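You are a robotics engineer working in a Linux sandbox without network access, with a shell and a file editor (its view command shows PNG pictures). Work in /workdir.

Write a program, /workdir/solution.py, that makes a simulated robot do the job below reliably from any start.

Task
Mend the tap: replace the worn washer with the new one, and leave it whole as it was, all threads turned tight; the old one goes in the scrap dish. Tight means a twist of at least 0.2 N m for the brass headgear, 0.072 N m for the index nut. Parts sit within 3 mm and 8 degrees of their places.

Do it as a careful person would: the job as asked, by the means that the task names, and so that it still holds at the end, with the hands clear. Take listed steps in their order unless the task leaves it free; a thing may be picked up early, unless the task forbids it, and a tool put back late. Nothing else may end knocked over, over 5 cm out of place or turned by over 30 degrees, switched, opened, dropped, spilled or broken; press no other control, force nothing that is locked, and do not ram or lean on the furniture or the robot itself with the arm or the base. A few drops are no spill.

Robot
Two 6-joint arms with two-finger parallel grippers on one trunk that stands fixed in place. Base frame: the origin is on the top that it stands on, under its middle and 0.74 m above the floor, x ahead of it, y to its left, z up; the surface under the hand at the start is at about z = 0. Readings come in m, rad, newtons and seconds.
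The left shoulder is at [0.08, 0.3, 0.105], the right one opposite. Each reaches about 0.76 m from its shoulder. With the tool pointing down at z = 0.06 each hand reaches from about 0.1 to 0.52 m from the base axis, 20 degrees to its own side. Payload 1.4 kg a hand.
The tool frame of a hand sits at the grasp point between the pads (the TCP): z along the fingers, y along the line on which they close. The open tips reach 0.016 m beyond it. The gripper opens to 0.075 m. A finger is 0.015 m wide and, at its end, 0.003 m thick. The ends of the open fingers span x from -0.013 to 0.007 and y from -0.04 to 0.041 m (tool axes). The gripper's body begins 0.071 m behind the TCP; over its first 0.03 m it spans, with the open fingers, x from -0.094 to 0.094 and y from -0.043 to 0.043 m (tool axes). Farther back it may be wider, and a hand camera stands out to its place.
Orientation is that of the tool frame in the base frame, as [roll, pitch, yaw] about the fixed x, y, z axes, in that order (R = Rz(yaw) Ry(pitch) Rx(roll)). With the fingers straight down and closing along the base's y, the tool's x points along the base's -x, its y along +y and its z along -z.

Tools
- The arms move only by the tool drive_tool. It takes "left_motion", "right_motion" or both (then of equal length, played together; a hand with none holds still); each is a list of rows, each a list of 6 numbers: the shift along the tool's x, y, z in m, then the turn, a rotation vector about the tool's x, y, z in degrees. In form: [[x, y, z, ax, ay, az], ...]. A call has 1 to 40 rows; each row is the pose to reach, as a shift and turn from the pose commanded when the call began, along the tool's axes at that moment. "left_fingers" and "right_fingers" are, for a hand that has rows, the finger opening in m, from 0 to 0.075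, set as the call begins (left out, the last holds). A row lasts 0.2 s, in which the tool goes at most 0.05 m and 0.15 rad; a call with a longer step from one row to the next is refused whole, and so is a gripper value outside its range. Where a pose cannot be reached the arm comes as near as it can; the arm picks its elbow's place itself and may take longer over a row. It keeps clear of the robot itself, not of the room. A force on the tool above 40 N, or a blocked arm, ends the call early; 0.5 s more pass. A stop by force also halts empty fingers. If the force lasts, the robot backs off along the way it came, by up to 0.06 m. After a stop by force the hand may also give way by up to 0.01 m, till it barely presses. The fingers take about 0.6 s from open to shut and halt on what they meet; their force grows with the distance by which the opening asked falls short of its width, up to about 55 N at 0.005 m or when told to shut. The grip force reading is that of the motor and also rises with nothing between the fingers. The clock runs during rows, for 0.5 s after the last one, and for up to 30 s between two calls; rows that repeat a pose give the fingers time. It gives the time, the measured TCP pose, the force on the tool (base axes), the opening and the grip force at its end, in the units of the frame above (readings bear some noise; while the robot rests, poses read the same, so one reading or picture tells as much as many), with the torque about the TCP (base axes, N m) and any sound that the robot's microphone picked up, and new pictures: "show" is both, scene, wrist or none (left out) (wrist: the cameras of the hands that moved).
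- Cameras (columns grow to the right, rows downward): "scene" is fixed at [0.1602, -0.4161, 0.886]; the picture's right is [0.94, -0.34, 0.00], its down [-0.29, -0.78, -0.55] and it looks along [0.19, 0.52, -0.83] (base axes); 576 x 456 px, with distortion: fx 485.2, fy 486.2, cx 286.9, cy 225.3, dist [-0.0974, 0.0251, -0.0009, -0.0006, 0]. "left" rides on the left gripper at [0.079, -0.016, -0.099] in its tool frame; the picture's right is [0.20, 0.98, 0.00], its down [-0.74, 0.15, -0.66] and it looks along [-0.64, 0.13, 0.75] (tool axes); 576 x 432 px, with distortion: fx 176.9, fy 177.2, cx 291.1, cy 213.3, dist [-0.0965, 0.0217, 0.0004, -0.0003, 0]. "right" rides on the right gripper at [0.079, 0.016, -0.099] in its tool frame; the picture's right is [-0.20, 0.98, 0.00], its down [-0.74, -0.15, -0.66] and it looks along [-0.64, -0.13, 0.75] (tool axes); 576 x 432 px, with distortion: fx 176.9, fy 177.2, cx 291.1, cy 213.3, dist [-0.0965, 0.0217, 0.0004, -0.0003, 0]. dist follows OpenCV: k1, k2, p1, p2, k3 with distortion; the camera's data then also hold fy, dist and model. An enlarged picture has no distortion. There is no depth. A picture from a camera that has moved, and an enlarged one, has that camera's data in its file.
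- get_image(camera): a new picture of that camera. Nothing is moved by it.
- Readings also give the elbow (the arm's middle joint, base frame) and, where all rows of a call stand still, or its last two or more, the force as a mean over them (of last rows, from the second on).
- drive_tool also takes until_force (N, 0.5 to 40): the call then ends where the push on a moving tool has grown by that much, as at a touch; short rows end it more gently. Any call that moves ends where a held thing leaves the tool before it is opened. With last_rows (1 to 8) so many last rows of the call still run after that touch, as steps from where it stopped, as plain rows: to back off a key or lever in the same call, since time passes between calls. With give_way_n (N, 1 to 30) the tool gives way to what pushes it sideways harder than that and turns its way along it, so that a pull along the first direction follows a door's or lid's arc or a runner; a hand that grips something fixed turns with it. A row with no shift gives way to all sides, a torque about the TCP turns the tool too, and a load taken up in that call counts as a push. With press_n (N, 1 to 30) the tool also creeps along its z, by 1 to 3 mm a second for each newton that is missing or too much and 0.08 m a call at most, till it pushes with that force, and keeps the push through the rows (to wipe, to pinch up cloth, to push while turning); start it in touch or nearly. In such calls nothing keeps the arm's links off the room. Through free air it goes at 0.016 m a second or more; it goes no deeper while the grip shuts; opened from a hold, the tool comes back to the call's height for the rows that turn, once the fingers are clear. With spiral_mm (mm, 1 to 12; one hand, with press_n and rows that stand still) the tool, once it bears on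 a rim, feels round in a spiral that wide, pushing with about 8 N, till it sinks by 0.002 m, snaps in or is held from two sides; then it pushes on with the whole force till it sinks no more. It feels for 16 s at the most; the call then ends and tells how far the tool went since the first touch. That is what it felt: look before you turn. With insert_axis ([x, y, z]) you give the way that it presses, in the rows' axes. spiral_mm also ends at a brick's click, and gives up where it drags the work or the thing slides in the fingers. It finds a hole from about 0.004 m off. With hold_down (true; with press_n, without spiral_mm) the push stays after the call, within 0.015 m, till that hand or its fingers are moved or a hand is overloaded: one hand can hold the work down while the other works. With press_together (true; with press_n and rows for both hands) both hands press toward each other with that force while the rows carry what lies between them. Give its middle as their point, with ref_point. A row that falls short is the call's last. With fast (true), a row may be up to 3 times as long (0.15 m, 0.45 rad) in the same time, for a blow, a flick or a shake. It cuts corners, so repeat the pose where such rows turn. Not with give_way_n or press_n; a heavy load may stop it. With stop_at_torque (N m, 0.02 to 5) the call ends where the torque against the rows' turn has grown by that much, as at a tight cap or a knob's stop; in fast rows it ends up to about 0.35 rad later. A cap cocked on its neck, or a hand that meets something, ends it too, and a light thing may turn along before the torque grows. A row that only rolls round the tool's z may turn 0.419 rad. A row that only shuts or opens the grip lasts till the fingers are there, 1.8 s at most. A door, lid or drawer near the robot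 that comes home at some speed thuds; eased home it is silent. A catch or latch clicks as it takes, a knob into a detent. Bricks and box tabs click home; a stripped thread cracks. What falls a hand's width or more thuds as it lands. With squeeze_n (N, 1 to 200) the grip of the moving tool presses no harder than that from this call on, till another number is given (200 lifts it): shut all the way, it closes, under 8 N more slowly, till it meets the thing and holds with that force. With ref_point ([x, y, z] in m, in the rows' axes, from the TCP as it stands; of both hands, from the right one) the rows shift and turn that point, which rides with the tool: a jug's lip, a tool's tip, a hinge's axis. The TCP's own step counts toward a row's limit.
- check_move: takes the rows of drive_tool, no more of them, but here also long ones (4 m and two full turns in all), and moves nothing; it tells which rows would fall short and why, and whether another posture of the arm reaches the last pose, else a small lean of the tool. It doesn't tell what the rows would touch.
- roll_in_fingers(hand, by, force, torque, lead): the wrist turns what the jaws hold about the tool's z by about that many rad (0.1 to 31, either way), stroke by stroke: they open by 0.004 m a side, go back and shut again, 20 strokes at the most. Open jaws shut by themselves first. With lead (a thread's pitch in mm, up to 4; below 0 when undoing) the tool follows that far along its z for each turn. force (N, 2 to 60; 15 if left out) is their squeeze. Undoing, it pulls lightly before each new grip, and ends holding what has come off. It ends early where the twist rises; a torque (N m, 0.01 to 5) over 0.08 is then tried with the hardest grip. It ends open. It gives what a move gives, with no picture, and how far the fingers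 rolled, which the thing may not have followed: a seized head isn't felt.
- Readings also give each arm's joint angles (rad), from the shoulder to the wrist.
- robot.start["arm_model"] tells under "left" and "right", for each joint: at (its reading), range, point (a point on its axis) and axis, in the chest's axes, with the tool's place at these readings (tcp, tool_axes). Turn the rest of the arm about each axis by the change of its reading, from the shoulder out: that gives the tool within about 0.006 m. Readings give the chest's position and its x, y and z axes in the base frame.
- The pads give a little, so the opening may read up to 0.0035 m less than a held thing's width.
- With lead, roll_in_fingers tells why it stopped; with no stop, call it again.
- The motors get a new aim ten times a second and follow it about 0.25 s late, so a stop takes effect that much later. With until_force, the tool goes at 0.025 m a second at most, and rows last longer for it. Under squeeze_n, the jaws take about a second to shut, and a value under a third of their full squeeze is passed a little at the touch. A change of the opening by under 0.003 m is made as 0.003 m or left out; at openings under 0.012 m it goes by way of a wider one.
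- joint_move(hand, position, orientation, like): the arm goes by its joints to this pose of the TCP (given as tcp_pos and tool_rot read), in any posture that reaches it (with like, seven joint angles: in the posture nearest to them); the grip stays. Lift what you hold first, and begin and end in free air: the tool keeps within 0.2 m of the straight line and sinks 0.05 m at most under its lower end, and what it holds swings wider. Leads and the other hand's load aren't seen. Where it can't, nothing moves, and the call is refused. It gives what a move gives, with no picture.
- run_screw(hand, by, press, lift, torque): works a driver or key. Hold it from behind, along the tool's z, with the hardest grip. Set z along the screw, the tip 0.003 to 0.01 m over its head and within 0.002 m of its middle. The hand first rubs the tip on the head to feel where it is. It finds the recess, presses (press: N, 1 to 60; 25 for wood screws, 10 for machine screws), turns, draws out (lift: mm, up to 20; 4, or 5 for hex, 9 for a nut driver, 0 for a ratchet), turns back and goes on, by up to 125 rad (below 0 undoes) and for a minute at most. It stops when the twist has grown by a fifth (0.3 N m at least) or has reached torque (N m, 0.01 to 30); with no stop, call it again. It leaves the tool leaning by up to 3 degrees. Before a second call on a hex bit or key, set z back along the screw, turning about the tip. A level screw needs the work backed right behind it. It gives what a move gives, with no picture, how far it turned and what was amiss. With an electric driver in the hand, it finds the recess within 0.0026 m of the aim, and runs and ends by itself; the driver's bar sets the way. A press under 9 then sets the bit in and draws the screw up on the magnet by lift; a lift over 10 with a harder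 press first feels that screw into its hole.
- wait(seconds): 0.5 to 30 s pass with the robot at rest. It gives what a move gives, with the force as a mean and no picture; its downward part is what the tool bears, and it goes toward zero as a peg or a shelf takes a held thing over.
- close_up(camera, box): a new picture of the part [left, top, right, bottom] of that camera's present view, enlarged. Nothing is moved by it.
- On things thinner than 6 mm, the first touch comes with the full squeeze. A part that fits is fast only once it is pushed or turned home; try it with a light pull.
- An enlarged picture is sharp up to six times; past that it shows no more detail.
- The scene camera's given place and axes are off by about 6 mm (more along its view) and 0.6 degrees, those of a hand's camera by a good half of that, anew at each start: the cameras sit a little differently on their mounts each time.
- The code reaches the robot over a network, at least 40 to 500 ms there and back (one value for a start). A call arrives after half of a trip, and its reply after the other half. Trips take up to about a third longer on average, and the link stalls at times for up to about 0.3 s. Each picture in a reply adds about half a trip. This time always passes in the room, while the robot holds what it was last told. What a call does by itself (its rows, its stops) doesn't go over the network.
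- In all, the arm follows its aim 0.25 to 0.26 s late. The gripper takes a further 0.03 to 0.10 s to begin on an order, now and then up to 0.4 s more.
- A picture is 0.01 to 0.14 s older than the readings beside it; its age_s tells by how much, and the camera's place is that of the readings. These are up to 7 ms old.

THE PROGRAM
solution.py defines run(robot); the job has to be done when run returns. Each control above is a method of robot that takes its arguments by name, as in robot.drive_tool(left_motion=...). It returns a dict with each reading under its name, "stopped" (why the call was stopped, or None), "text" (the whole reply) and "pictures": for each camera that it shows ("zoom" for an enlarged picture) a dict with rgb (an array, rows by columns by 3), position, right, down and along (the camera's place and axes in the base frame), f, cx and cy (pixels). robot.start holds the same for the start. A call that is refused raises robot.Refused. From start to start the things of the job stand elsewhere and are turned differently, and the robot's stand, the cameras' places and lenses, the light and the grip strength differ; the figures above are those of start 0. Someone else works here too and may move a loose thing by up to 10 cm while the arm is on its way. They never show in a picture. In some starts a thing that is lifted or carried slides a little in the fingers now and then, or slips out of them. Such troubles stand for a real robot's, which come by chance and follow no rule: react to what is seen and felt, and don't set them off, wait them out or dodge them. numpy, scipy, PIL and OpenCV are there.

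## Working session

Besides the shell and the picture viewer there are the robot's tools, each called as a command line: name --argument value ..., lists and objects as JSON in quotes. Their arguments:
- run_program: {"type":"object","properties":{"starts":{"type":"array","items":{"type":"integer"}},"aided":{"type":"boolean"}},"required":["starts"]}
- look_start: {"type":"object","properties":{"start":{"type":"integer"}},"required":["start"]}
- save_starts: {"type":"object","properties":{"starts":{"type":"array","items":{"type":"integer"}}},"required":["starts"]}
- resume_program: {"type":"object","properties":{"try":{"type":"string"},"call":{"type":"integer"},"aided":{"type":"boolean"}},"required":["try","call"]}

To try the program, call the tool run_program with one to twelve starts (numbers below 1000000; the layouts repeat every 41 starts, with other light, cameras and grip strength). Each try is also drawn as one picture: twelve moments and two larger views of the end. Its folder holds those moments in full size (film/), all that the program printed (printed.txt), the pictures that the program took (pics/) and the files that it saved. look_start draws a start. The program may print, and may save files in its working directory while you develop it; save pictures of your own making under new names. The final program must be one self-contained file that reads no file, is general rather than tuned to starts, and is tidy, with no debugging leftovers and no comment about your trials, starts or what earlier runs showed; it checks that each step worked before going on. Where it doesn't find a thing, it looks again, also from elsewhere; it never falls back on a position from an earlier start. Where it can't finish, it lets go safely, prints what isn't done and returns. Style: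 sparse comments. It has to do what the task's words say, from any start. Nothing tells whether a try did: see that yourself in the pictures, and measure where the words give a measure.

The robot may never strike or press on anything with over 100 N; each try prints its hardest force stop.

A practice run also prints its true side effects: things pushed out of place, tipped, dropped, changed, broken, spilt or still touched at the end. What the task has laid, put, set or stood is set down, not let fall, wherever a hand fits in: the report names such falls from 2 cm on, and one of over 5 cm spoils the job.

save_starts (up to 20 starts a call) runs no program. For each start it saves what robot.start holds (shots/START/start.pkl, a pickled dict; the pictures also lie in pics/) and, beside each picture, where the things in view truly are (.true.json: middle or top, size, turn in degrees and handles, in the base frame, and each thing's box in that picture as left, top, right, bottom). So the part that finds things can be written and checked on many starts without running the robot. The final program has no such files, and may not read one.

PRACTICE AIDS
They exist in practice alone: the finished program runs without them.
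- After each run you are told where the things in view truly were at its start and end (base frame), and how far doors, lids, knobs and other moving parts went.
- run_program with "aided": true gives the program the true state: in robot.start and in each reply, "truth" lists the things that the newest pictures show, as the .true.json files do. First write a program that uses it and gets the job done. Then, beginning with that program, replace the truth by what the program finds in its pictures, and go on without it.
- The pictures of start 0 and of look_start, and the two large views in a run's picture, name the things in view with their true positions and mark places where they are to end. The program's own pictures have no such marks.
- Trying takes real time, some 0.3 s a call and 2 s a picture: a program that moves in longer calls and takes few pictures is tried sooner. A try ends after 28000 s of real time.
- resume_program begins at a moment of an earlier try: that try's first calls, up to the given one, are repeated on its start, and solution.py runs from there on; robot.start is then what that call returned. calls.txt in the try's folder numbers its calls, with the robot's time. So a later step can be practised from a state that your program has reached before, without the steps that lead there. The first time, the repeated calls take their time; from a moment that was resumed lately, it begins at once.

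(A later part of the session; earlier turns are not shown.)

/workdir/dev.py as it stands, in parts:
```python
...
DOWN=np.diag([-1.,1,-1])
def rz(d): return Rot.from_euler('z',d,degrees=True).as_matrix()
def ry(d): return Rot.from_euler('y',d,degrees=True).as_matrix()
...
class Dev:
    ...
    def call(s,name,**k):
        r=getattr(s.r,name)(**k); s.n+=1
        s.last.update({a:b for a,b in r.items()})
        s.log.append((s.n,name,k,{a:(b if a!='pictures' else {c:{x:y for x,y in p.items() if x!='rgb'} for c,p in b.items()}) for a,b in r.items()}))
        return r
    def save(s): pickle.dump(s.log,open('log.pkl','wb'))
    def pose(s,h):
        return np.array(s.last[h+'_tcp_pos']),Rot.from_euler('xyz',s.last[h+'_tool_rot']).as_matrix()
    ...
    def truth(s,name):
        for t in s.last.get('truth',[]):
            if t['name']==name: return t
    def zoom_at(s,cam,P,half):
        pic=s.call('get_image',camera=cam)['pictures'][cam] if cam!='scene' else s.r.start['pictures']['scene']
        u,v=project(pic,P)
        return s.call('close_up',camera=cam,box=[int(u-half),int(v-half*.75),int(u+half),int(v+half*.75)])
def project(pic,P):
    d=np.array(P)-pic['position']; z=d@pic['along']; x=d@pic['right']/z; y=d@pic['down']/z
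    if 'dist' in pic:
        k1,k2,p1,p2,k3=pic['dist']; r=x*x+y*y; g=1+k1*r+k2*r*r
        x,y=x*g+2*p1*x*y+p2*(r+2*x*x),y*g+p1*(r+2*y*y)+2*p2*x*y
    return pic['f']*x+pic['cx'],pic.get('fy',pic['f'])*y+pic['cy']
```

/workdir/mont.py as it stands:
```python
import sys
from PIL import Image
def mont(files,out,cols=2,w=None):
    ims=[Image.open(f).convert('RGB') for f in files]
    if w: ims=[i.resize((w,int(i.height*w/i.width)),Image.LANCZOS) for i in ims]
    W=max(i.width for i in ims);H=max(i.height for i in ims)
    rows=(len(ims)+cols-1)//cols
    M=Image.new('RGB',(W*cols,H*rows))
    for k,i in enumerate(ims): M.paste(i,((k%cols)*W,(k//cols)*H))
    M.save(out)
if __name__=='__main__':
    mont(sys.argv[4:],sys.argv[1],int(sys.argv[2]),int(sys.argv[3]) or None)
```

View /tmp/a.png

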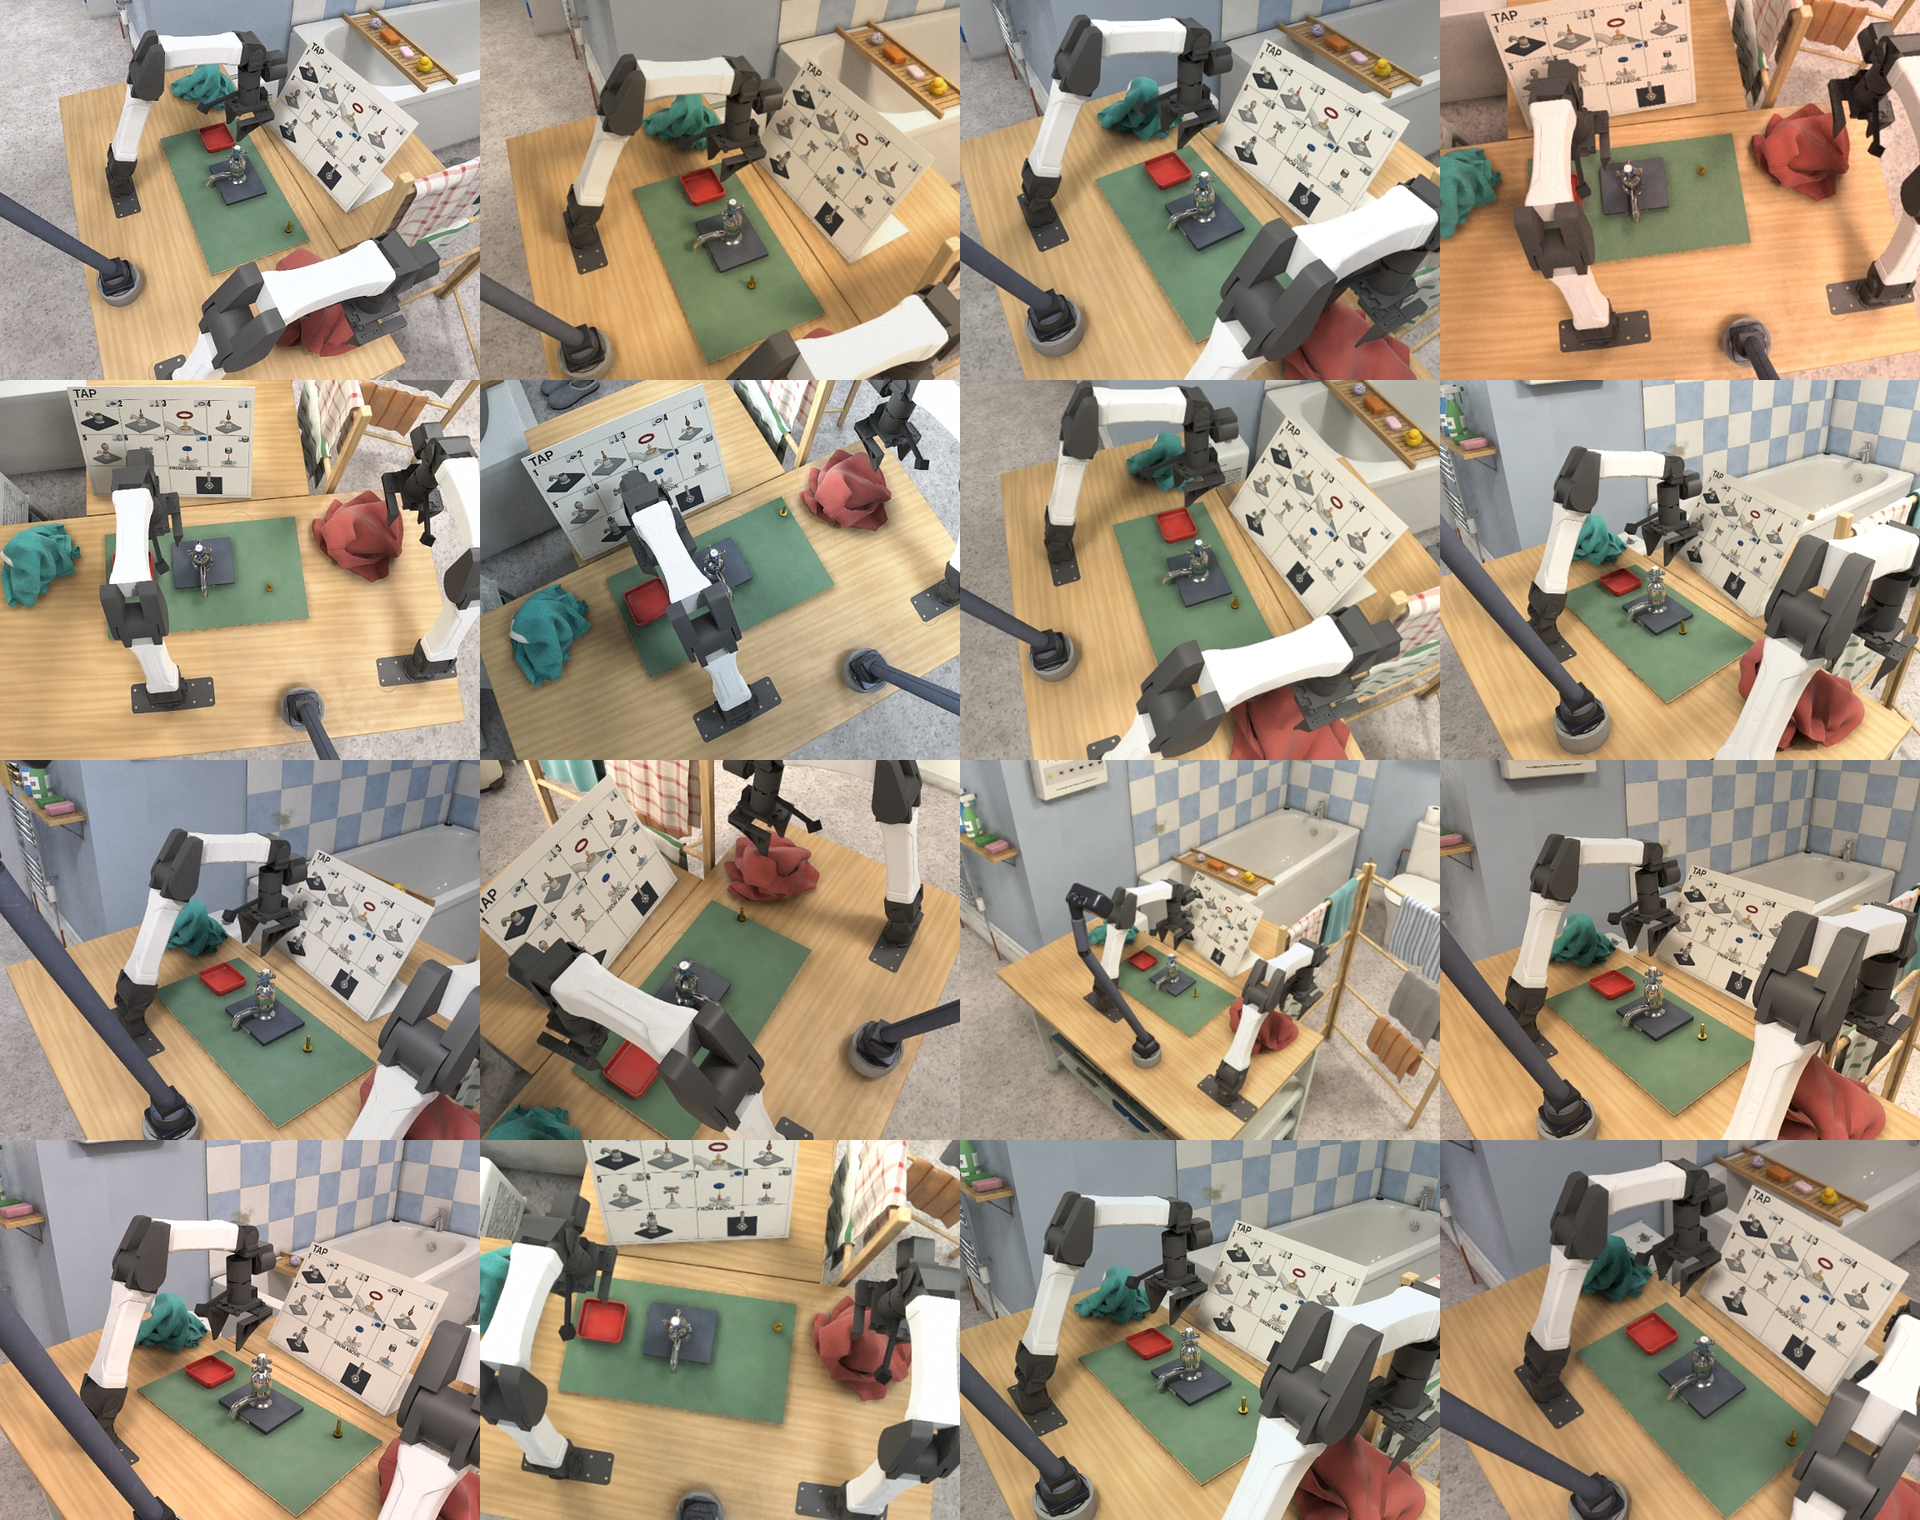

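```bash
cd /workdir; cat > kin.py <<'E'
import numpy as np, cv2
J=[0,1,3,4,5,6]
def rot(v): return cv2.Rodrigues(np.asarray(v,float).reshape(3,1))[0]
def rotvec(R):
    w=np.array([R[2,1]-R[1,2],R[0,2]-R[2,0],R[1,0]-R[0,1]])/2; s=np.linalg.norm(w); c=(np.trace(R)-1)/2
    if s<1e-9 and c>0: return w
    if s<1e-6: return cv2.Rodrigues(R)[0].ravel()
    return w/s*np.arctan2(s,c)
class Kin:
    def __init__(s,start,h):
        m=start['arm_model'][h]; c=np.array(start['chest position'])
        s.at=np.array(m['at'])[J]; s.rng=np.array(m['range'])[J]
        s.pt=np.array(m['point'])[J]+c; s.ax=np.array(m['axis'])[J]; s.ax/=np.linalg.norm(s.ax,axis=1)[:,None]
        s.tcp=np.array(m['tcp'])+c; U,_,V=np.linalg.svd(np.array(m['tool_axes']).T); s.R=U@V
    def fk(s,q):
        R=np.eye(3); t=np.zeros(3); A=[];P=[]
        for a,p,d in zip(s.ax,s.pt,q-s.at):
            A.append(R@a);P.append(R@p+t)
            Q=rot(a*d)
            t=t+R@(p-Q@p); R=R@Q
        p=R@s.tcp+t; A=np.array(A)
        return p,R@s.R,np.vstack([np.cross(A,p-np.array(P)).T,A.T])
    def ik(s,p,R,q=None):
        q=s.at.copy() if q is None else q.copy()
        for i in range(60):
            p0,R0,Jm=s.fk(q)
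            e=np.r_[p-p0,rotvec(R@R0.T)]
            if np.abs(e).max()<1e-7: break
            d=np.linalg.solve(Jm.T@Jm+1e-8*np.eye(6),Jm.T@e); q=q+d*min(1,0.4/np.abs(d).max())
        return q
E
cat >> dev.py <<'E'
from kin import *
class Arm:
    def __init__(s,d,h):
        s.d=d; s.h=h; s.K=Kin(pickle.load(open('/workdir/shots/0/start.pkl','rb')),h); s.cmd=None
    def q(s):
        return s.K.ik(*s.d.pose(s.h),np.array(s.d.last[s.h+'_joint angles'])[J])
    def qc(s): return s.K.ik(*s.cmd,s.q())
    def jm(s,p,R):
        r=s.d.call('joint_move',hand=s.h,position=list(map(float,p)),orientation=list(map(float,Rot.from_matrix(R).as_euler('xyz'))))
        s.cmd=(np.array(p,float),R); return r
    def path(s,poses,**k):
        p0,R0=s.cmd
        rows=[[*map(float,R0.T@(p-p0)),*map(float,np.degrees(rotvec(R0.T@R)))] for p,R in poses]
        r=s.d.call('drive_tool',**{s.h+'_motion':rows},**k); s.cmd=poses[-1]
        if r['stopped'] or 'out of reach' in r['text']: print('!!',r['stopped'],[l for l in r['text'].split('\n') if 'reach' in l])
        return r
    def to(s,p,R,step=0.03,turn=0.12,hold=0,**k):
        p=np.array(p,float);p0,R0=s.cmd; w=rotvec(R0.T@R)
        n=int(max(1,np.ceil(np.linalg.norm(p-p0)/step),np.ceil(np.linalg.norm(w)/turn)))
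        return s.path([(p0+(p-p0)*i/n,R0@rot(w*i/n)) for i in list(range(1,n+1))+[n]*hold],**k)
    def toq(s,q,**k): return s.to(*s.K.fk(q)[:2],**k)
    def pr(s,tag=''):
        l=s.d.last;h=s.h
        print(s.d.n,tag,f"t{l['t']:.1f}",'q',np.round(s.q()*1000,1),'lag',np.round((s.qc()-s.q())*1000,1),'dp',np.round((s.d.pose(h)[0]-s.cmd[0])*1000,1),'F',l[h+'_contact_force'],l[h+'_ft_torque'])
E
cat > solution.py <<'E'
import sys,os
sys.path.insert(0,'/workdir')
from dev import *
def run(robot):
    d=Dev(robot); L=Arm(d,'left'); Rr=Arm(d,'right')
    T=np.array(d.truth('index nut')['centre']); T[2]=0
    r=Rr.jm([0.40,-0.29,0.22],ry(-25)@DOWN); print(r['text']); Rr.pr()
    r=L.jm([0.40,0.29,0.21],ry(-20)@DOWN); L.pr()
    az=np.degrees(np.arctan2(T[1]-.3,T[0]-.06))
    L.to(T+[0,0,0.21],rz(az)@ry(-20)@DOWN); L.pr()
    d.call('wait',seconds=3); L.pr('wait')
    d.zoom_at('left',T+[0,0,0.12],48)
    d.call('close_up',camera='left',box=[144,0,432,216])
    q0=L.qc()
    for j in range(6):
        q=q0.copy()
        for s in [.04,.002,.002,.002,-.08,-.002,-.002,-.002,.04]:
            q[j]+=s*(1 if j!=1 and j!=2 else -1); L.toq(q); L.pr(f'j{j} {s:+.3f}')
    d.save()
E
```

```text
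(no output)
```

run_program --starts '[0]' --aided true

```text
start 0: the program ran to its end; ended at 59 s after 61 calls; force stops 0; side effects: none; picture: runs/005_start0/film.png
truly, at the start (base frame, m): new washer middle [0.433, -0.032, 0.029], turned -34.0 degrees; brass headgear middle [0.375, 0.1, 0.1], turned -90.0 degrees; chrome shroud middle [0.375, 0.1, 0.086], turned -90.0 degrees; cross handle middle [0.375, 0.1, 0.121], turned -90.0 degrees; marker ring middle [0.375, 0.1, 0.129], turned -90.0 degrees; index nut middle [0.375, 0.1, 0.139], turned -90.0 degrees; tap scrap top [0.375, 0.275, 0.013], turned -90.0 degrees; red shorts middle [0.411, -0.294, 0.033], its own corners (two of the hem, then the upper outer ends) [[0.363, -0.284, 0.001], [0.369, -0.402, 0.001], [0.478, -0.414, 0.005], [0.504, -0.266, 0.003]], the middle of its top edge [0.433, -0.371, 0.001], 18% lying open; scrap dish middle [0.375, 0.275, 0.02], turned -90.0 degrees; spare tap body middle [0.358, 0.1, 0.039], turned -90.0 degrees; tap mending board middle [0.345, 0.1, 0.005], turned -90.0 degrees; teal t-shirt middle [0.419, 0.525, 0.035], its own corners (two of the hem, then the upper outer ends) [[0.338, 0.53, 0.002], [0.414, 0.548, 0.001], [0.435, 0.427, 0.001], [0.358, 0.598, 0.003]], the middle of its top edge [0.511, 0.472, 0.002], 17% lying open; tea towel middle [0.722, -0.261, 0.191], its own corners [[0.856, -0.25, 0.088], [0.611, -0.25, 0.066], [0.593, -0.272, 0.082], [0.833, -0.266, 0.065]], 10% lying open; tap leaflet middle [0.673, 0.097, 0.133], turned -91.0 degrees; tea towel middle [0.784, -0.259, -0.104], its own corners [[0.927, -0.249, -0.205], [0.661, -0.246, -0.229], [0.642, -0.265, -0.205], [0.913, -0.268, -0.225]], 10% lying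 open
truly, at the end (base frame, m): new washer middle [0.433, -0.032, 0.029], turned -34.0 degrees; brass headgear middle [0.375, 0.1, 0.1], turned -90.0 degrees; chrome shroud middle [0.375, 0.1, 0.086], turned -90.0 degrees; cross handle middle [0.375, 0.1, 0.121], turned -90.0 degrees; marker ring middle [0.375, 0.1, 0.129], turned -90.0 degrees; index nut middle [0.375, 0.1, 0.139], turned -90.0 degrees; tap scrap top [0.375, 0.275, 0.013], turned -90.0 degrees; spare tap body middle [0.358, 0.1, 0.039], turned -90.0 degrees; red shorts middle [0.411, -0.294, 0.033], its own corners (two of the hem, then the upper outer ends) [[0.363, -0.284, 0.001], [0.369, -0.402, 0.001], [0.478, -0.414, 0.004], [0.504, -0.266, 0.003]], the middle of its top edge [0.433, -0.371, 0.001], 18% lying open; tap mending board middle [0.345, 0.1, 0.005], turned -90.0 degrees; scrap dish middle [0.375, 0.275, 0.02], turned -90.0 degrees; tap leaflet middle [0.673, 0.097, 0.133], turned -91.0 degrees; tea towel middle [0.722, -0.261, 0.191], its own corners [[0.856, -0.25, 0.088], [0.611, -0.25, 0.066], [0.593, -0.272, 0.082], [0.833, -0.266, 0.065]], 10% lying open
.002 t45.7 q [ 563.3  316.8 1136.4 1349.7 1596.7    9.1] lag [  3.  -15.8  -7.5  13.   20.4  -8.6] dp [ 1.6 -4.2 -7.3] F [-0.5, 1.2, -1.0] [-0.08, -0.01, 0.0]
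48 j4 -0.080 t46.6 q [ 564.2  315.8 1137.6 1349.1 1560.8   10. ] lag [  2.  -14.8  -8.7  13.6 -23.8  -9.5] dp [ 5.3  1.8 -7.2] F [0.3, -1.0, 0.0] [-0.01, -0.07, 0.07]
49 j4 -0.002 t47.5 q [ 565.1  315.7 1137.4 1349.3 1554.4   11.7] lag [  1.2 -14.7  -8.5  13.4 -19.4 -11.2] dp [ 4.6  0.8 -7.1] F [0.6, -0.4, 0.0] [0.03, -0.04, 0.05]
50 j4 -0.002 t48.4 q [ 563.5  314.9 1138.3 1348.1 1547.5    9.3] lag [  2.8 -13.9  -9.5  14.5 -14.5  -8.8] dp [ 4.6  0.7 -7. ] F [1.2, -0.8, 0.3] [-0.01, -0.07, 0.06]
51 j4 -0.002 t49.3 q [ 563.9  314.9 1137.9 1348.6 1547.7    9.6] lag [  2.4 -13.9  -9.   14.1 -16.6  -9.1] dp [ 4.7  0.9 -6.9] F [0.8, 0.5, -0.1] [-0.02, -0.04, 0.06]
52 j4 +0.040 t50.2 q [ 563.6  315.1 1137.5 1348.8 1553.6    9.4] lag [  2.6 -14.1  -8.7  13.9  17.4  -8.9] dp [ 1.7 -3.8 -6.8] F [0.7, -0.5, -0.1] [-0.05, -0.04, 0.03]
53 j5 +0.040 t51.1 q [ 563.8  314.8 1137.4 1349.  1556.6   18. ] lag [  2.5 -13.8  -8.6  13.7  14.4  22.5] dp [ 2.6 -2.2 -6.7] F [0.5, 0.0, -1.3] [-0.03, -0.01, -0.06]
54 j5 +0.002 t52.0 q [ 561.5  315.6 1135.6 1350.  1555.2   19.6] lag [  4.8 -14.6  -6.7  12.6  15.8  22.9] dp [ 3.1 -1.7 -6.5] F [0.6, 0.6, -1.2] [-0.03, -0.03, -0.09]
55 j5 +0.002 t53.0 q [ 564.6  315.5 1136.1 1349.4 1558.9   30.1] lag [  1.7 -14.6  -7.3  13.3  12.1  14.4] dp [ 2.6 -2.5 -6.6] F [-0.5, 0.9, -0.1] [-0.06, 0.02, -0.07]
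56 j5 +0.002 t53.9 q [ 564.7  314.5 1137.2 1348.3 1559.7   32.1] lag [  1.6 -13.5  -8.4  14.4  11.4  14.4] dp [ 2.6 -2.5 -6.5] F [1.5, -0.5, -1.3] [-0.05, -0.03, -0.04]
57 j5 -0.080 t54.8 q [ 563.2  313.8 1138.1 1347.7 1560.1  -11.7] lag [  3.1 -12.8  -9.3  14.9  10.9 -21.8] dp [ 2.1 -3.2 -6.5] F [2.9, -1.8, 0.7] [-0.05, -0.03, 0.02]
58 j5 -0.002 t55.7 q [ 563.   313.7 1138.3 1347.7 1560.   -20.4] lag [  3.3 -12.7  -9.5  14.9  11.  -15.1] dp [ 2.2 -2.9 -6.5] F [2.1, -0.4, 1.0] [-0.07, 0.01, 0.01]
59 j5 -0.002 t56.6 q [ 563.   313.8 1137.7 1348.2 1560.   -20.4] lag [  3.3 -12.8  -8.8  14.4  11.  -17.1] dp [ 2.2 -3.  -6.4] F [2.0, -0.5, 1.5] [-0.06, 0.02, 0.04]
60 j5 -0.002 t57.5 q [ 563.5  315.9 1134.6 1351.3 1559.9  -26.6] lag [  2.8 -14.9  -5.7  11.4  11.2 -12.9] dp [ 2.1 -3.  -6.4] F [0.7, -0.1, -0.9] [-0.05, 0.0, 0.07]
61 j5 +0.040 t58.5 q [ 563.9  313.6 1137.6 1348.5 1560.6  -15.8] lag [  2.4 -12.6  -8.8  14.1  10.4  16.3] dp [ 2.8 -1.9 -6.3] F [2.2, -0.1, 0.4] [-0.03, -0.04, -0.06]
```

```bash
cd /workdir; cat $(ls -d runs/* | tail -1)/printed.txt; ls $(ls -d runs/* | tail -1)/pics
```

```text
t: 1.1
left_tcp_pos: [0.3994, 0.2919, 0.1148]
left_tool_rot: [-3.124, 0.002, -3.137]
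left_contact_force: [1.1, -0.4, 0.3]
left_ft_torque: [0.01, 0.0, -0.01]
left_finger_gap: 0.0751
left_grasp_force: 0.1
left_joint angles: [0.012, 0.435, 0.0, 1.333, 1.372, 1.553, 0.019]
left_elbow: [0.191, 0.298, 0.3441]
right_tcp_pos: [0.3939, -0.2897, 0.2306]
right_tool_rot: [3.122, 0.441, -3.14]
right_contact_force: [0.7, -1.1, 4.3]
right_ft_torque: [0.09, 0.11, 0.05]
right_finger_gap: 0.0751
right_grasp_force: 0.0
right_joint angles: [0.023, 0.07, 0.0, 1.34, 1.288, 1.56, 0.019]
right_elbow: [0.0989, -0.2989, 0.3678]
chest position: [0.0, 0.0002, 0.1049]
chest axes: [[1.0, 0.0, 0.0], [0.0, 1.0, 0.0], [0.0, 0.0, 1.0]]
1  t1.1 q [  22.6   72.1 1338.1 1290.3 1560.1   19.1] lag [  9.2  12.6  30.2 -37.6  24.1   9.8] dp [-6.1  0.3 10.6] F [0.7, -1.1, 4.3] [0.09, 0.11, 0.05]
2  t2.2 q [  23.2  157.1 1303.  1351.3 1564.2   20.4] lag [  8.4   2.6   3.3 -24.6  17.4   9.2] dp [-5.7  0.5  0.8] F [-0.9, 1.8, -1.5] [-0.03, 0.06, -0.02]
3  t4.3 q [ 564.7  287.9 1141.3 1346.2 1564.7   16.9] lag [  1.6  13.1 -12.4  16.4   6.3 -16.4] dp [ 0.  -1.4  1.9] F [-3.7, 1.1, -3.3] [-0.03, -0.03, 0.01]
4 wait t8.0 q [ 564.8  288.6 1135.7 1351.2 1563.7   14.1] lag [  1.5  12.4  -6.8  11.5   7.4 -13.6] dp [-0.3 -1.3  3. ] F [-3.7, 2.8, -3.0] [-0.09, -0.02, -0.01]
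8 j0 +0.040 t9.8 q [ 600.   289.2 1133.8 1351.5 1564.1   12.5] lag [  6.3  11.8  -4.9  11.2   7.  -12. ] dp [1.  0.1 3.3] F [-3.2, 1.4, -2.3] [-0.04, -0.03, 0.06]
9 j0 +0.002 t10.7 q [ 600.4  289.1 1133.9 1351.4 1564.2   12.9] lag [  7.9  11.9  -5.1  11.2   6.8 -12.3] dp [1.3 0.6 3.3] F [-3.2, 2.4, -2.6] [-0.07, 0.01, 0.03]
10 j0 +0.002 t11.7 q [ 600.9  289.6 1133.3 1351.6 1564.4   13.3] lag [  9.4  11.4  -4.4  11.    6.7 -12.8] dp [1.7 1.1 3.3] F [-2.4, 1.9, -2.2] [-0.06, -0.04, 0.03]
11 j0 +0.002 t12.6 q [ 605.4  288.7 1134.4 1351.3 1563.9   14.7] lag [  6.9  12.3  -5.6  11.4   7.1 -14.2] dp [0.9 0.3 3.3] F [-1.6, 2.5, -1.3] [-0.03, -0.02, -0.01]
12 j0 -0.080 t13.5 q [ 536.1  289.7 1132.6 1352.1 1565.1   12.5] lag [ -3.8  11.3  -3.8  10.5   6.  -12. ] dp [-0.8 -2.9  3.4] F [-4.4, 3.8, -3.7] [-0.09, -0.02, -0.04]
13 j0 -0.002 t14.4 q [ 535.   289.2 1133.3 1351.9 1564.7   11.5] lag [ -4.7  11.8  -4.5  10.7   6.4 -11. ] dp [-1.1 -3.2  3.4] F [-3.3, 1.7, -1.9] [-0.07, -0.03, 0.06]
14 j0 -0.002 t15.3 q [ 534.6  289.5 1132.5 1352.5 1564.5   11.1] lag [ -6.3  11.5  -3.6  10.2   6.5 -10.6] dp [-1.4 -3.7  3.5] F [-2.5, 1.4, -2.7] [-0.05, -0.01, 0.01]
15 j0 -0.002 t16.2 q [ 534.2  290.1 1130.9 1353.5 1564.4   10.8] lag [ -7.9  10.9  -2.    9.1   6.6 -10.3] dp [-1.7 -4.3  3.7] F [-3.1, 0.6, -1.9] [-0.05, -0.01, 0.02]
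16 j0 +0.040 t17.1 q [ 560.3  290.3 1130.2 1354.  1564.4   10.8] lag [  6.   10.7  -1.3   8.6   6.6 -10.3] dp [1.  0.2 3.8] F [-3.0, 1.8, -3.0] [0.01, -0.03, 0.01]
17 j1 +0.040 t18.1 q [ 561.4  289.6 1129.1 1354.7 1564.8   11.9] lag [  4.9 -28.6  -0.3   7.9   6.2 -11.4] dp [ 4.5 -2.5 -9.7] F [1.3, -0.3, -0.7] [-0.06, -0.02, 0.03]
18 j1 +0.002 t19.0 q [ 561.9  287.1 1131.9 1352.4 1564.7   11.4] lag [  4.4 -28.1  -3.1  10.2   6.3 -10.9] dp [  4.5  -2.7 -10.2] F [1.8, -1.0, 0.0] [-0.06, 0.03, 0.01]
19 j1 +0.002 t19.9 q [ 561.9  287.3 1131.3 1352.9 1564.7   11.4] lag [  4.4 -30.3  -2.4   9.8   6.3 -10.9] dp [  4.7  -2.9 -10.8] F [1.4, -1.0, 0.1] [-0.06, -0.01, 0.02]
20 j1 +0.002 t20.8 q [ 561.9  287.5 1130.6 1353.4 1564.7   11.4] lag [  4.4 -32.5  -1.7   9.3   6.3 -10.9] dp [  4.9  -3.  -11.4] F [1.0, -0.8, -0.8] [-0.04, -0.05, 0.02]
21 j1 -0.080 t21.8 q [ 562.   318.7 1129.8 1354.  1564.4   11.6] lag [  4.3  16.2  -0.9   8.7   6.7 -11.1] dp [ 0.4 -0.2  5.9] F [-2.5, 0.6, -0.1] [-0.04, 0.03, 0.01]
22 j1 -0.002 t22.7 q [ 562.4  318.6 1130.  1353.9 1564.5   12. ] lag [  3.9  18.4  -1.1   8.7   6.5 -11.5] dp [ 0.1 -0.2  6.6] F [-0.8, 0.9, -0.3] [-0.01, -0.01, 0.03]
23 j1 -0.002 t23.6 q [ 562.4  320.7 1128.9 1354.9 1564.5   12.1] lag [  3.9  18.3  -0.1   7.8   6.5 -11.6] dp [ 0.  -0.2  6.8] F [-2.6, 0.4, -0.9] [-0.03, 0.0, 0.02]
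24 j1 -0.002 t24.6 q [ 562.4  320.  1131.5 1352.9 1564.5   12.1] lag [  3.9  21.   -2.7   9.7   6.5 -11.6] dp [-0.1 -0.1  7.1] F [-1.1, 1.4, 0.3] [-0.05, -0.01, -0.02]
25 j1 +0.040 t25.5 q [ 562.8  318.4 1131.9 1352.1 1564.6   12.4] lag [  3.5 -17.4  -3.1  10.5   6.4 -11.9] dp [ 3.1 -2.3 -6.6] F [1.5, -0.6, -0.6] [-0.05, 0.01, 0.03]
26 j2 +0.040 t26.4 q [ 562.5  319.2 1114.3 1354.  1564.7   12.1] lag [  3.8 -18.2 -25.4   8.7   6.3 -11.6] dp [  0.3  -0.4 -13.2] F [-0.3, 0.3, -2.2] [-0.02, -0.01, 0.06]
27 j2 +0.002 t27.3 q [ 562.7  318.5 1102.6 1353.3 1565.    12.2] lag [  3.6 -17.6 -15.8   9.3   6.1 -11.7] dp [  1.6  -1.2 -10.3] F [-0.4, 1.6, -3.2] [-0.03, -0.05, 0.03]
28 j2 +0.002 t28.2 q [ 562.9  319.  1101.6 1353.9 1564.3   10.5] lag [  3.4 -18.  -16.7   8.7   6.7 -10. ] dp [  1.4  -1.2 -10.7] F [-1.4, 0.5, -2.5] [-0.07, -0.04, 0.01]
29 j2 +0.002 t29.1 q [ 562.8  318.7 1097.4 1355.4 1564.3   10.4] lag [  3.5 -17.7 -14.5   7.3   6.7  -9.9] dp [  1.3  -1.1 -10.1] F [-1.7, 1.6, -2.1] [-0.06, -0.01, 0.03]
30 j2 -0.080 t30.1 q [ 561.9  318.5 1149.4 1354.5 1564.1   11.6] lag [  4.4 -17.6  13.5   8.1   6.9 -11.1] dp [ 4.9 -3.1 -2.2] F [3.4, -1.5, 2.1] [-0.03, -0.02, 0.05]
31 j2 -0.002 t31.0 q [ 561.8  317.9 1150.2 1354.3 1564.1   11.5] lag [  4.5 -16.9  14.6   8.3   7.  -11. ] dp [ 5.  -3.1 -1.7] F [3.6, -1.9, 1.9] [-0.01, -0.07, 0.05]
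32 j2 -0.002 t31.9 q [ 562.3  317.1 1158.3 1354.  1564.1   12.1] lag [  4.  -16.1   8.5   8.6   6.9 -11.6] dp [ 4.1 -2.8 -3.1] F [3.4, -1.9, 1.6] [-0.01, 0.0, -0.02]
33 j2 -0.002 t32.8 q [ 563.3  318.1 1157.3 1355.1 1563.8   11.1] lag [  3.  -17.1  11.5   7.6   7.2 -10.6] dp [ 4.1 -3.3 -2.6] F [1.8, -1.8, 0.7] [-0.07, 0.02, 0.01]
34 j2 +0.040 t33.7 q [ 561.4  316.7 1143.7 1354.  1564.    11.2] lag [  4.9 -15.7 -14.9   8.6   7.  -10.7] dp [ 1.3 -0.6 -9.3] F [-1.1, 0.7, -2.0] [-0.06, -0.02, 0.04]
35 j3 +0.040 t34.7 q [ 563.6  317.2 1140.6 1383.6 1565.8   11.4] lag [  2.7 -16.2 -11.8  19.    5.2 -10.9] dp [ 3.6 -2.7 -8.2] F [1.2, -0.6, -1.7] [-0.07, -0.02, 0.04]
36 j3 +0.002 t35.6 q [ 562.6  316.7 1140.9 1383.9 1563.5   10.5] lag [  3.7 -15.7 -12.   20.8   7.5  -9.9] dp [ 3.9 -2.8 -8. ] F [1.0, -0.2, -0.9] [-0.06, -0.02, 0.01]
37 j3 +0.002 t36.5 q [ 562.6  316.9 1140.2 1384.3 1563.5   10.5] lag [  3.7 -15.9 -11.4  22.3   7.5  -9.9] dp [ 4.3 -3.1 -7.8] F [0.2, -0.1, -1.1] [-0.07, -0.03, 0.01]
38 j3 +0.002 t37.5 q [ 563.3  316.8 1140.  1384.7 1563.7   11.2] lag [  2.9 -15.8 -11.1  23.9   7.3 -10.7] dp [ 4.5 -3.6 -7.7] F [1.6, -0.6, 1.0] [-0.01, -0.02, 0.01]
39 j3 -0.080 t38.4 q [ 562.5  316.2 1141.  1358.4 1563.7   10.3] lag [  3.8 -15.2 -12.1 -29.7   7.3  -9.8] dp [ -6.4   3.8 -10. ] F [2.0, -0.4, 0.1] [0.04, 0.07, 0.0]
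40 j3 -0.002 t39.3 q [ 562.5  316.2 1140.2 1350.1 1563.8   10.3] lag [  3.8 -15.2 -11.4 -23.4   7.2  -9.7] dp [-5.   2.9 -9.6] F [-0.4, -0.4, -0.2] [-0.01, 0.04, 0.05]
41 j3 -0.002 t40.2 q [ 564.1  315.4 1140.6 1346.5 1566.4   11.7] lag [  2.2 -14.4 -11.7 -21.8   4.6 -11.2] dp [-4.9  2.6 -9.4] F [1.1, -0.5, 1.1] [0.01, 0.05, -0.01]
42 j3 -0.002 t41.1 q [ 563.8  316.2 1139.5 1346.8 1566.3   11.5] lag [  2.5 -15.2 -10.7 -24.1   4.7 -11. ] dp [-5.1  2.8 -9.5] F [-1.0, 0.6, -0.5] [0.05, 0.11, 0.05]
43 j3 +0.040 t42.0 q [ 564.2  315.2 1140.4 1346.9 1565.8    9.9] lag [  2.1 -14.2 -11.6  15.8   5.3  -9.4] dp [ 2.7 -2.3 -7.6] F [0.8, -0.2, -0.8] [-0.04, 0.01, 0.04]
44 j4 +0.040 t42.9 q [ 562.8  316.1 1138.9 1347.8 1590.1   10.5] lag [  3.5 -15.1 -10.   14.9  20.9 -10. ] dp [ 1.7 -4.1 -7.6] F [-0.5, 0.5, -2.2] [-0.08, -0.03, 0.06]
45 j4 +0.002 t43.8 q [ 563.6  316.1 1138.1 1348.7 1597.4   11.2] lag [  2.7 -15.1  -9.2  14.   15.6 -10.7] dp [ 1.9 -3.6 -7.4] F [0.1, -0.1, -1.6] [-0.07, -0.01, -0.02]
46 j4 +0.002 t44.8 q [ 563.5  316.2 1137.5 1349.1 1596.7    9.3] lag [  2.8 -15.2  -8.7  13.6  18.3  -8.8] dp [ 1.7 -3.9 -7.4] F [-1.3, 0.6, -1.1] [-0.04, -0.02, -0.02]
47 j4 +0.002 t45.7 q [ 563.3  316.8 1136.4 1349.7 1596.7    9.1] lag [  3.  -15.8  -7.5  13.   20.4  -8.6] dp [ 1.6 -4.2 -7.3] F [-0.5, 1.2, -1.0] [-0.08, -0.01, 0.0]
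48 j4 -0.080 t46.6 q [ 564.2  315.8 1137.6 1349.1 1560.8   10. ] lag [  2.  -14.8  -8.7  13.6 -23.8  -9.5] dp [ 5.3  1.8 -7.2] F [0.3, -1.0, 0.0] [-0.01, -0.07, 0.07]
49 j4 -0.002 t47.5 q [ 565.1  315.7 1137.4 1349.3 1554.4   11.7] lag [  1.2 -14.7  -8.5  13.4 -19.4 -11.2] dp [ 4.6  0.8 -7.1] F [0.6, -0.4, 0.0] [0.03, -0.04, 0.05]
50 j4 -0.002 t48.4 q [ 563.5  314.9 1138.3 1348.1 1547.5    9.3] lag [  2.8 -13.9  -9.5  14.5 -14.5  -8.8] dp [ 4.6  0.7 -7. ] F [1.2, -0.8, 0.3] [-0.01, -0.07, 0.06]
51 j4 -0.002 t49.3 q [ 563.9  314.9 1137.9 1348.6 1547.7    9.6] lag [  2.4 -13.9  -9.   14.1 -16.6  -9.1] dp [ 4.7  0.9 -6.9] F [0.8, 0.5, -0.1] [-0.02, -0.04, 0.06]
52 j4 +0.040 t50.2 q [ 563.6  315.1 1137.5 1348.8 1553.6    9.4] lag [  2.6 -14.1  -8.7  13.9  17.4  -8.9] dp [ 1.7 -3.8 -6.8] F [0.7, -0.5, -0.1] [-0.05, -0.04, 0.03]
53 j5 +0.040 t51.1 q [ 563.8  314.8 1137.4 1349.  1556.6   18. ] lag [  2.5 -13.8  -8.6  13.7  14.4  22.5] dp [ 2.6 -2.2 -6.7] F [0.5, 0.0, -1.3] [-0.03, -0.01, -0.06]
54 j5 +0.002 t52.0 q [ 561.5  315.6 1135.6 1350.  1555.2   19.6] lag [  4.8 -14.6  -6.7  12.6  15.8  22.9] dp [ 3.1 -1.7 -6.5] F [0.6, 0.6, -1.2] [-0.03, -0.03, -0.09]
55 j5 +0.002 t53.0 q [ 564.6  315.5 1136.1 1349.4 1558.9   30.1] lag [  1.7 -14.6  -7.3  13.3  12.1  14.4] dp [ 2.6 -2.5 -6.6] F [-0.5, 0.9, -0.1] [-0.06, 0.02, -0.07]
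56 j5 +0.002 t53.9 q [ 564.7  314.5 1137.2 1348.3 1559.7   32.1] lag [  1.6 -13.5  -8.4  14.4  11.4  14.4] dp [ 2.6 -2.5 -6.5] F [1.5, -0.5, -1.3] [-0.05, -0.03, -0.04]
57 j5 -0.080 t54.8 q [ 563.2  313.8 1138.1 1347.7 1560.1  -11.7] lag [  3.1 -12.8  -9.3  14.9  10.9 -21.8] dp [ 2.1 -3.2 -6.5] F [2.9, -1.8, 0.7] [-0.05, -0.03, 0.02]
58 j5 -0.002 t55.7 q [ 563.   313.7 1138.3 1347.7 1560.   -20.4] lag [  3.3 -12.7  -9.5  14.9  11.  -15.1] dp [ 2.2 -2.9 -6.5] F [2.1, -0.4, 1.0] [-0.07, 0.01, 0.01]
59 j5 -0.002 t56.6 q [ 563.   313.8 1137.7 1348.2 1560.   -20.4] lag [  3.3 -12.8  -8.8  14.4  11.  -17.1] dp [ 2.2 -3.  -6.4] F [2.0, -0.5, 1.5] [-0.06, 0.02, 0.04]
60 j5 -0.002 t57.5 q [ 563.5  315.9 1134.6 1351.3 1559.9  -26.6] lag [  2.8 -14.9  -5.7  11.4  11.2 -12.9] dp [ 2.1 -3.  -6.4] F [0.7, -0.1, -0.9] [-0.05, 0.0, 0.07]
61 j5 +0.040 t58.5 q [ 563.9  313.6 1137.6 1348.5 1560.6  -15.8] lag [  2.4 -12.6  -8.8  14.1  10.4  16.3] dp [ 2.8 -1.9 -6.3] F [2.2, -0.1, 0.4] [-0.03, -0.04, -0.06]
000_left.json
000_left.png
000_right.json
000_right.png
000_scene.json
000_scene.png
006_left.json
006_left.png
007_zoom.json
007_zoom.png
008_zoom.json
008_zoom.png
```

```bash
cd /workdir; python3 mont.py /tmp/a.png 3 0 runs/005_start0/pics/00[678]*.png
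```

```text
(no output)
```

View /tmp/a.png

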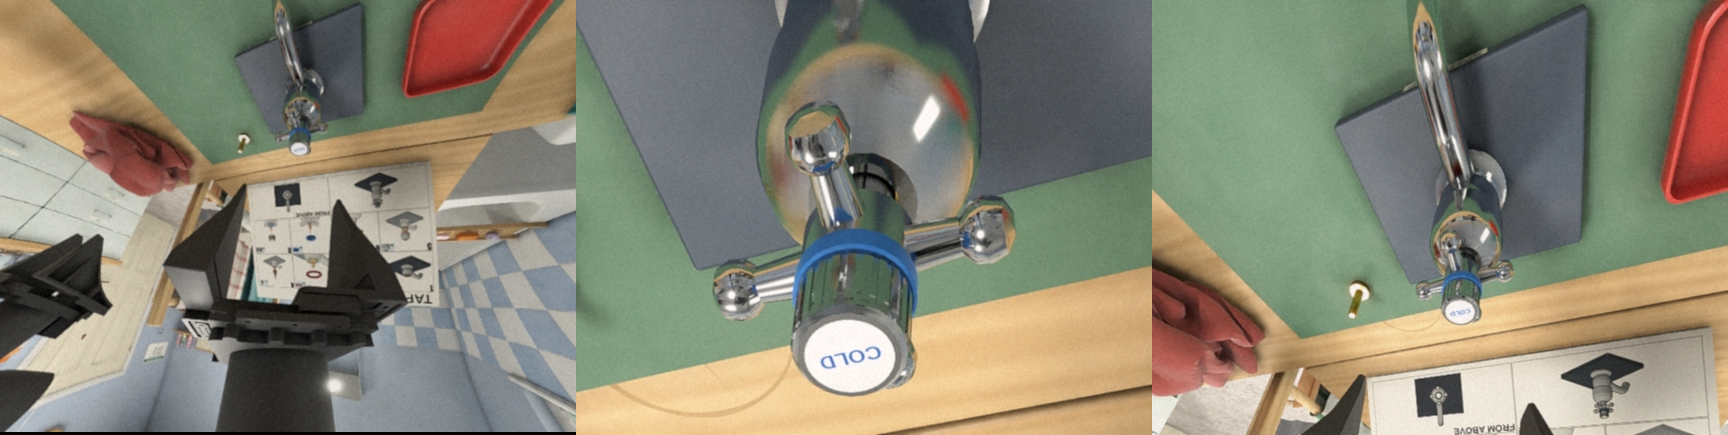

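```bash
cd /workdir; cat > /tmp/t.py <<'E'
import sys; sys.path.insert(0,'/workdir')
from dev import *
st=pickle.load(open('shots/0/start.pkl','rb'))
K=Kin(st,'left')
p,R,Jm=K.fk(np.array([0,0,np.pi/2,np.pi/2,np.pi/2,0])); print(p,R)
for q in ([0,0,np.pi/2,np.pi/2,np.pi/2,0],):
    Rr=np.eye(3);t=np.zeros(3)
    for a,pp,dd in zip(K.ax,K.pt,np.array(q)-K.at):
        print(Rr@a,Rr@pp+t); Q=rot(a*dd); t=t+Rr@(pp-Q@pp); Rr=Rr@Q
psis=[-150,-135,-120,-90,-60,-30,0,30,45,60,75,90]
print(psis)
for x in [.325,.375]:
  for y in [.1,.15,.2]:
    out=[];q6=[]
    for psi in psis:
        lo,hi=0.05,0.2
        q=K.at.copy(); q[5]=np.radians(psi+30)
        for i in range(9):
            z=(lo+hi)/2; q=K.ik(np.array([x,y,z]),rz(psi)@DOWN,q)
            if q[3]<1.535: lo=z
            else: hi=z
        out.append(lo);q6.append(q[5])
    print(x,y,np.round(out,3),np.round(q6,2))
E
python3 /tmp/t.py
cat > solution.py <<'E'
import sys,os
sys.path.insert(0,'/workdir')
from dev import *
def look(d,cam,P,half):
    h=cam; p,R=d.pose(h); s=d.r.start
    p0=np.array(s[h+'_tcp_pos']);R0=Rot.from_euler('xyz',s[h+'_tool_rot']).as_matrix()
    pic=dict(s['pictures'][cam]); M=R@R0.T
    pic['position']=p+M@(pic['position']-p0)
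    for k in ['right','down','along']: pic[k]=M@pic[k]
    u,v=project(pic,P); u=np.clip(u,half,576-half); v=np.clip(v,half*.75,432-half*.75)
    return d.call('close_up',camera=cam,box=[int(u-half),int(v-half*.75),int(u+half),int(v+half*.75)])
def run(robot):
    d=Dev(robot); L=Arm(d,'left'); Rr=Arm(d,'right')
    T=np.array(d.truth('index nut')['centre']); T[2]=0
    r=Rr.jm([0.40,-0.29,0.22],ry(-25)@DOWN)
    r=L.jm([0.40,0.29,0.22],ry(-20)@DOWN)
    az=np.degrees(np.arctan2(T[1]-.3,T[0]-.06))
    for psi,tilt,z,dr in [(az,20,.21,0),(az,10,.18,0),(0,10,.185,0),(45,8,.185,0),(70,8,.185,0),(45,8,.185,0),(az,10,.18,0),(-90,8,.185,0),(-120,8,.185,0),(-90,8,.185,0),(az,10,.18,0),(az,30,.21,0)]:
        L.to(T+[0,0,z],rz(az)@ry(-tilt)@rz(psi-az)@DOWN); L.pr()
        d.call('get_image',camera='left')
        look(d,'left',T+[0,0,0.04],130)
    L.to([0.3,0.15,0.22],rz(az)@ry(-20)@DOWN)
    L.to([0.25,0.0,0.2],rz(az)@ry(-20)@DOWN)
    L.to([0.25,-0.04,0.13],rz(-45)@DOWN);L.pr()
    Rr.to([0.27,-0.19,0.17],rz(90)@ry(-45)@DOWN); Rr.pr()
    for psi,g in [(0,.075),(0,0.0),(-45,0.02),(-90,0.02)]:
        L.to([0.25,-0.04,0.13],rz(psi)@DOWN,left_fingers=g,hold=3);L.pr()
        d.call('get_image',camera='right')
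        look(d,'right',d.pose('left')[0]+[0,0,.02],70)
        d.call('close_up',camera='left',box=[225,150,355,248])
    d.save()
E
```

```text
[0.281  0.3002 0.1886] [[-1.     -0.0001 -0.    ]
 [-0.0001  1.     -0.0001]
 [ 0.     -0.0001 -1.    ]]
[ 0.  0. -1.] [0.06   0.3002 0.064 ]
[-0.0001  1.      0.    ] [0.08   0.3001 0.1049]
[-0.0001  1.      0.    ] [0.08   0.3002 0.369 ]
[-0.0001  1.     -0.    ] [0.325  0.3002 0.4289]
[ 1.      0.0001 -0.    ] [0.3645 0.3003 0.3549]
[0.     0.0001 1.    ] [0.325  0.3002 0.3196]
[-150, -135, -120, -90, -60, -30, 0, 30, 45, 60, 75, 90]
0.325 0.1 [0.175 0.172 0.169 0.162 0.158 0.156 0.16  0.166 0.169 0.172 0.175 0.177] [-1.84 -1.58 -1.32 -0.83 -0.35  0.11  0.57  1.06  1.3   1.56  1.83  2.1 ]
0.325 0.15 [0.179 0.178 0.177 0.172 0.168 0.167 0.168 0.172 0.175 0.177 0.178 0.179] [-1.97 -1.7  -1.44 -0.94 -0.47 -0.01  0.45  0.92  1.17  1.42  1.68  1.95]
0.325 0.2 [0.179 0.18  0.179 0.177 0.175 0.173 0.173 0.176 0.177 0.178 0.179 0.18 ] [-2.12 -1.84 -1.58 -1.07 -0.6  -0.14  0.31  0.78  1.01  1.26  1.51  1.78]
0.375 0.1 [0.165 0.16  0.155 0.145 0.136 0.133 0.137 0.146 0.152 0.157 0.162 0.166] [-1.94 -1.67 -1.41 -0.91 -0.43  0.04  0.51  0.99  1.24  1.5   1.76  2.03]
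0.375 0.15 [0.173 0.17  0.167 0.159 0.151 0.148 0.15  0.156 0.16  0.165 0.168 0.171] [-2.06 -1.79 -1.52 -1.02 -0.54 -0.07  0.4   0.87  1.12  1.37  1.63  1.9 ]
0.375 0.2 [0.177 0.176 0.173 0.167 0.161 0.157 0.158 0.162 0.165 0.169 0.172 0.174] [-2.2  -1.92 -1.65 -1.14 -0.66 -0.19  0.27  0.74  0.98  1.23  1.48  1.75]
```

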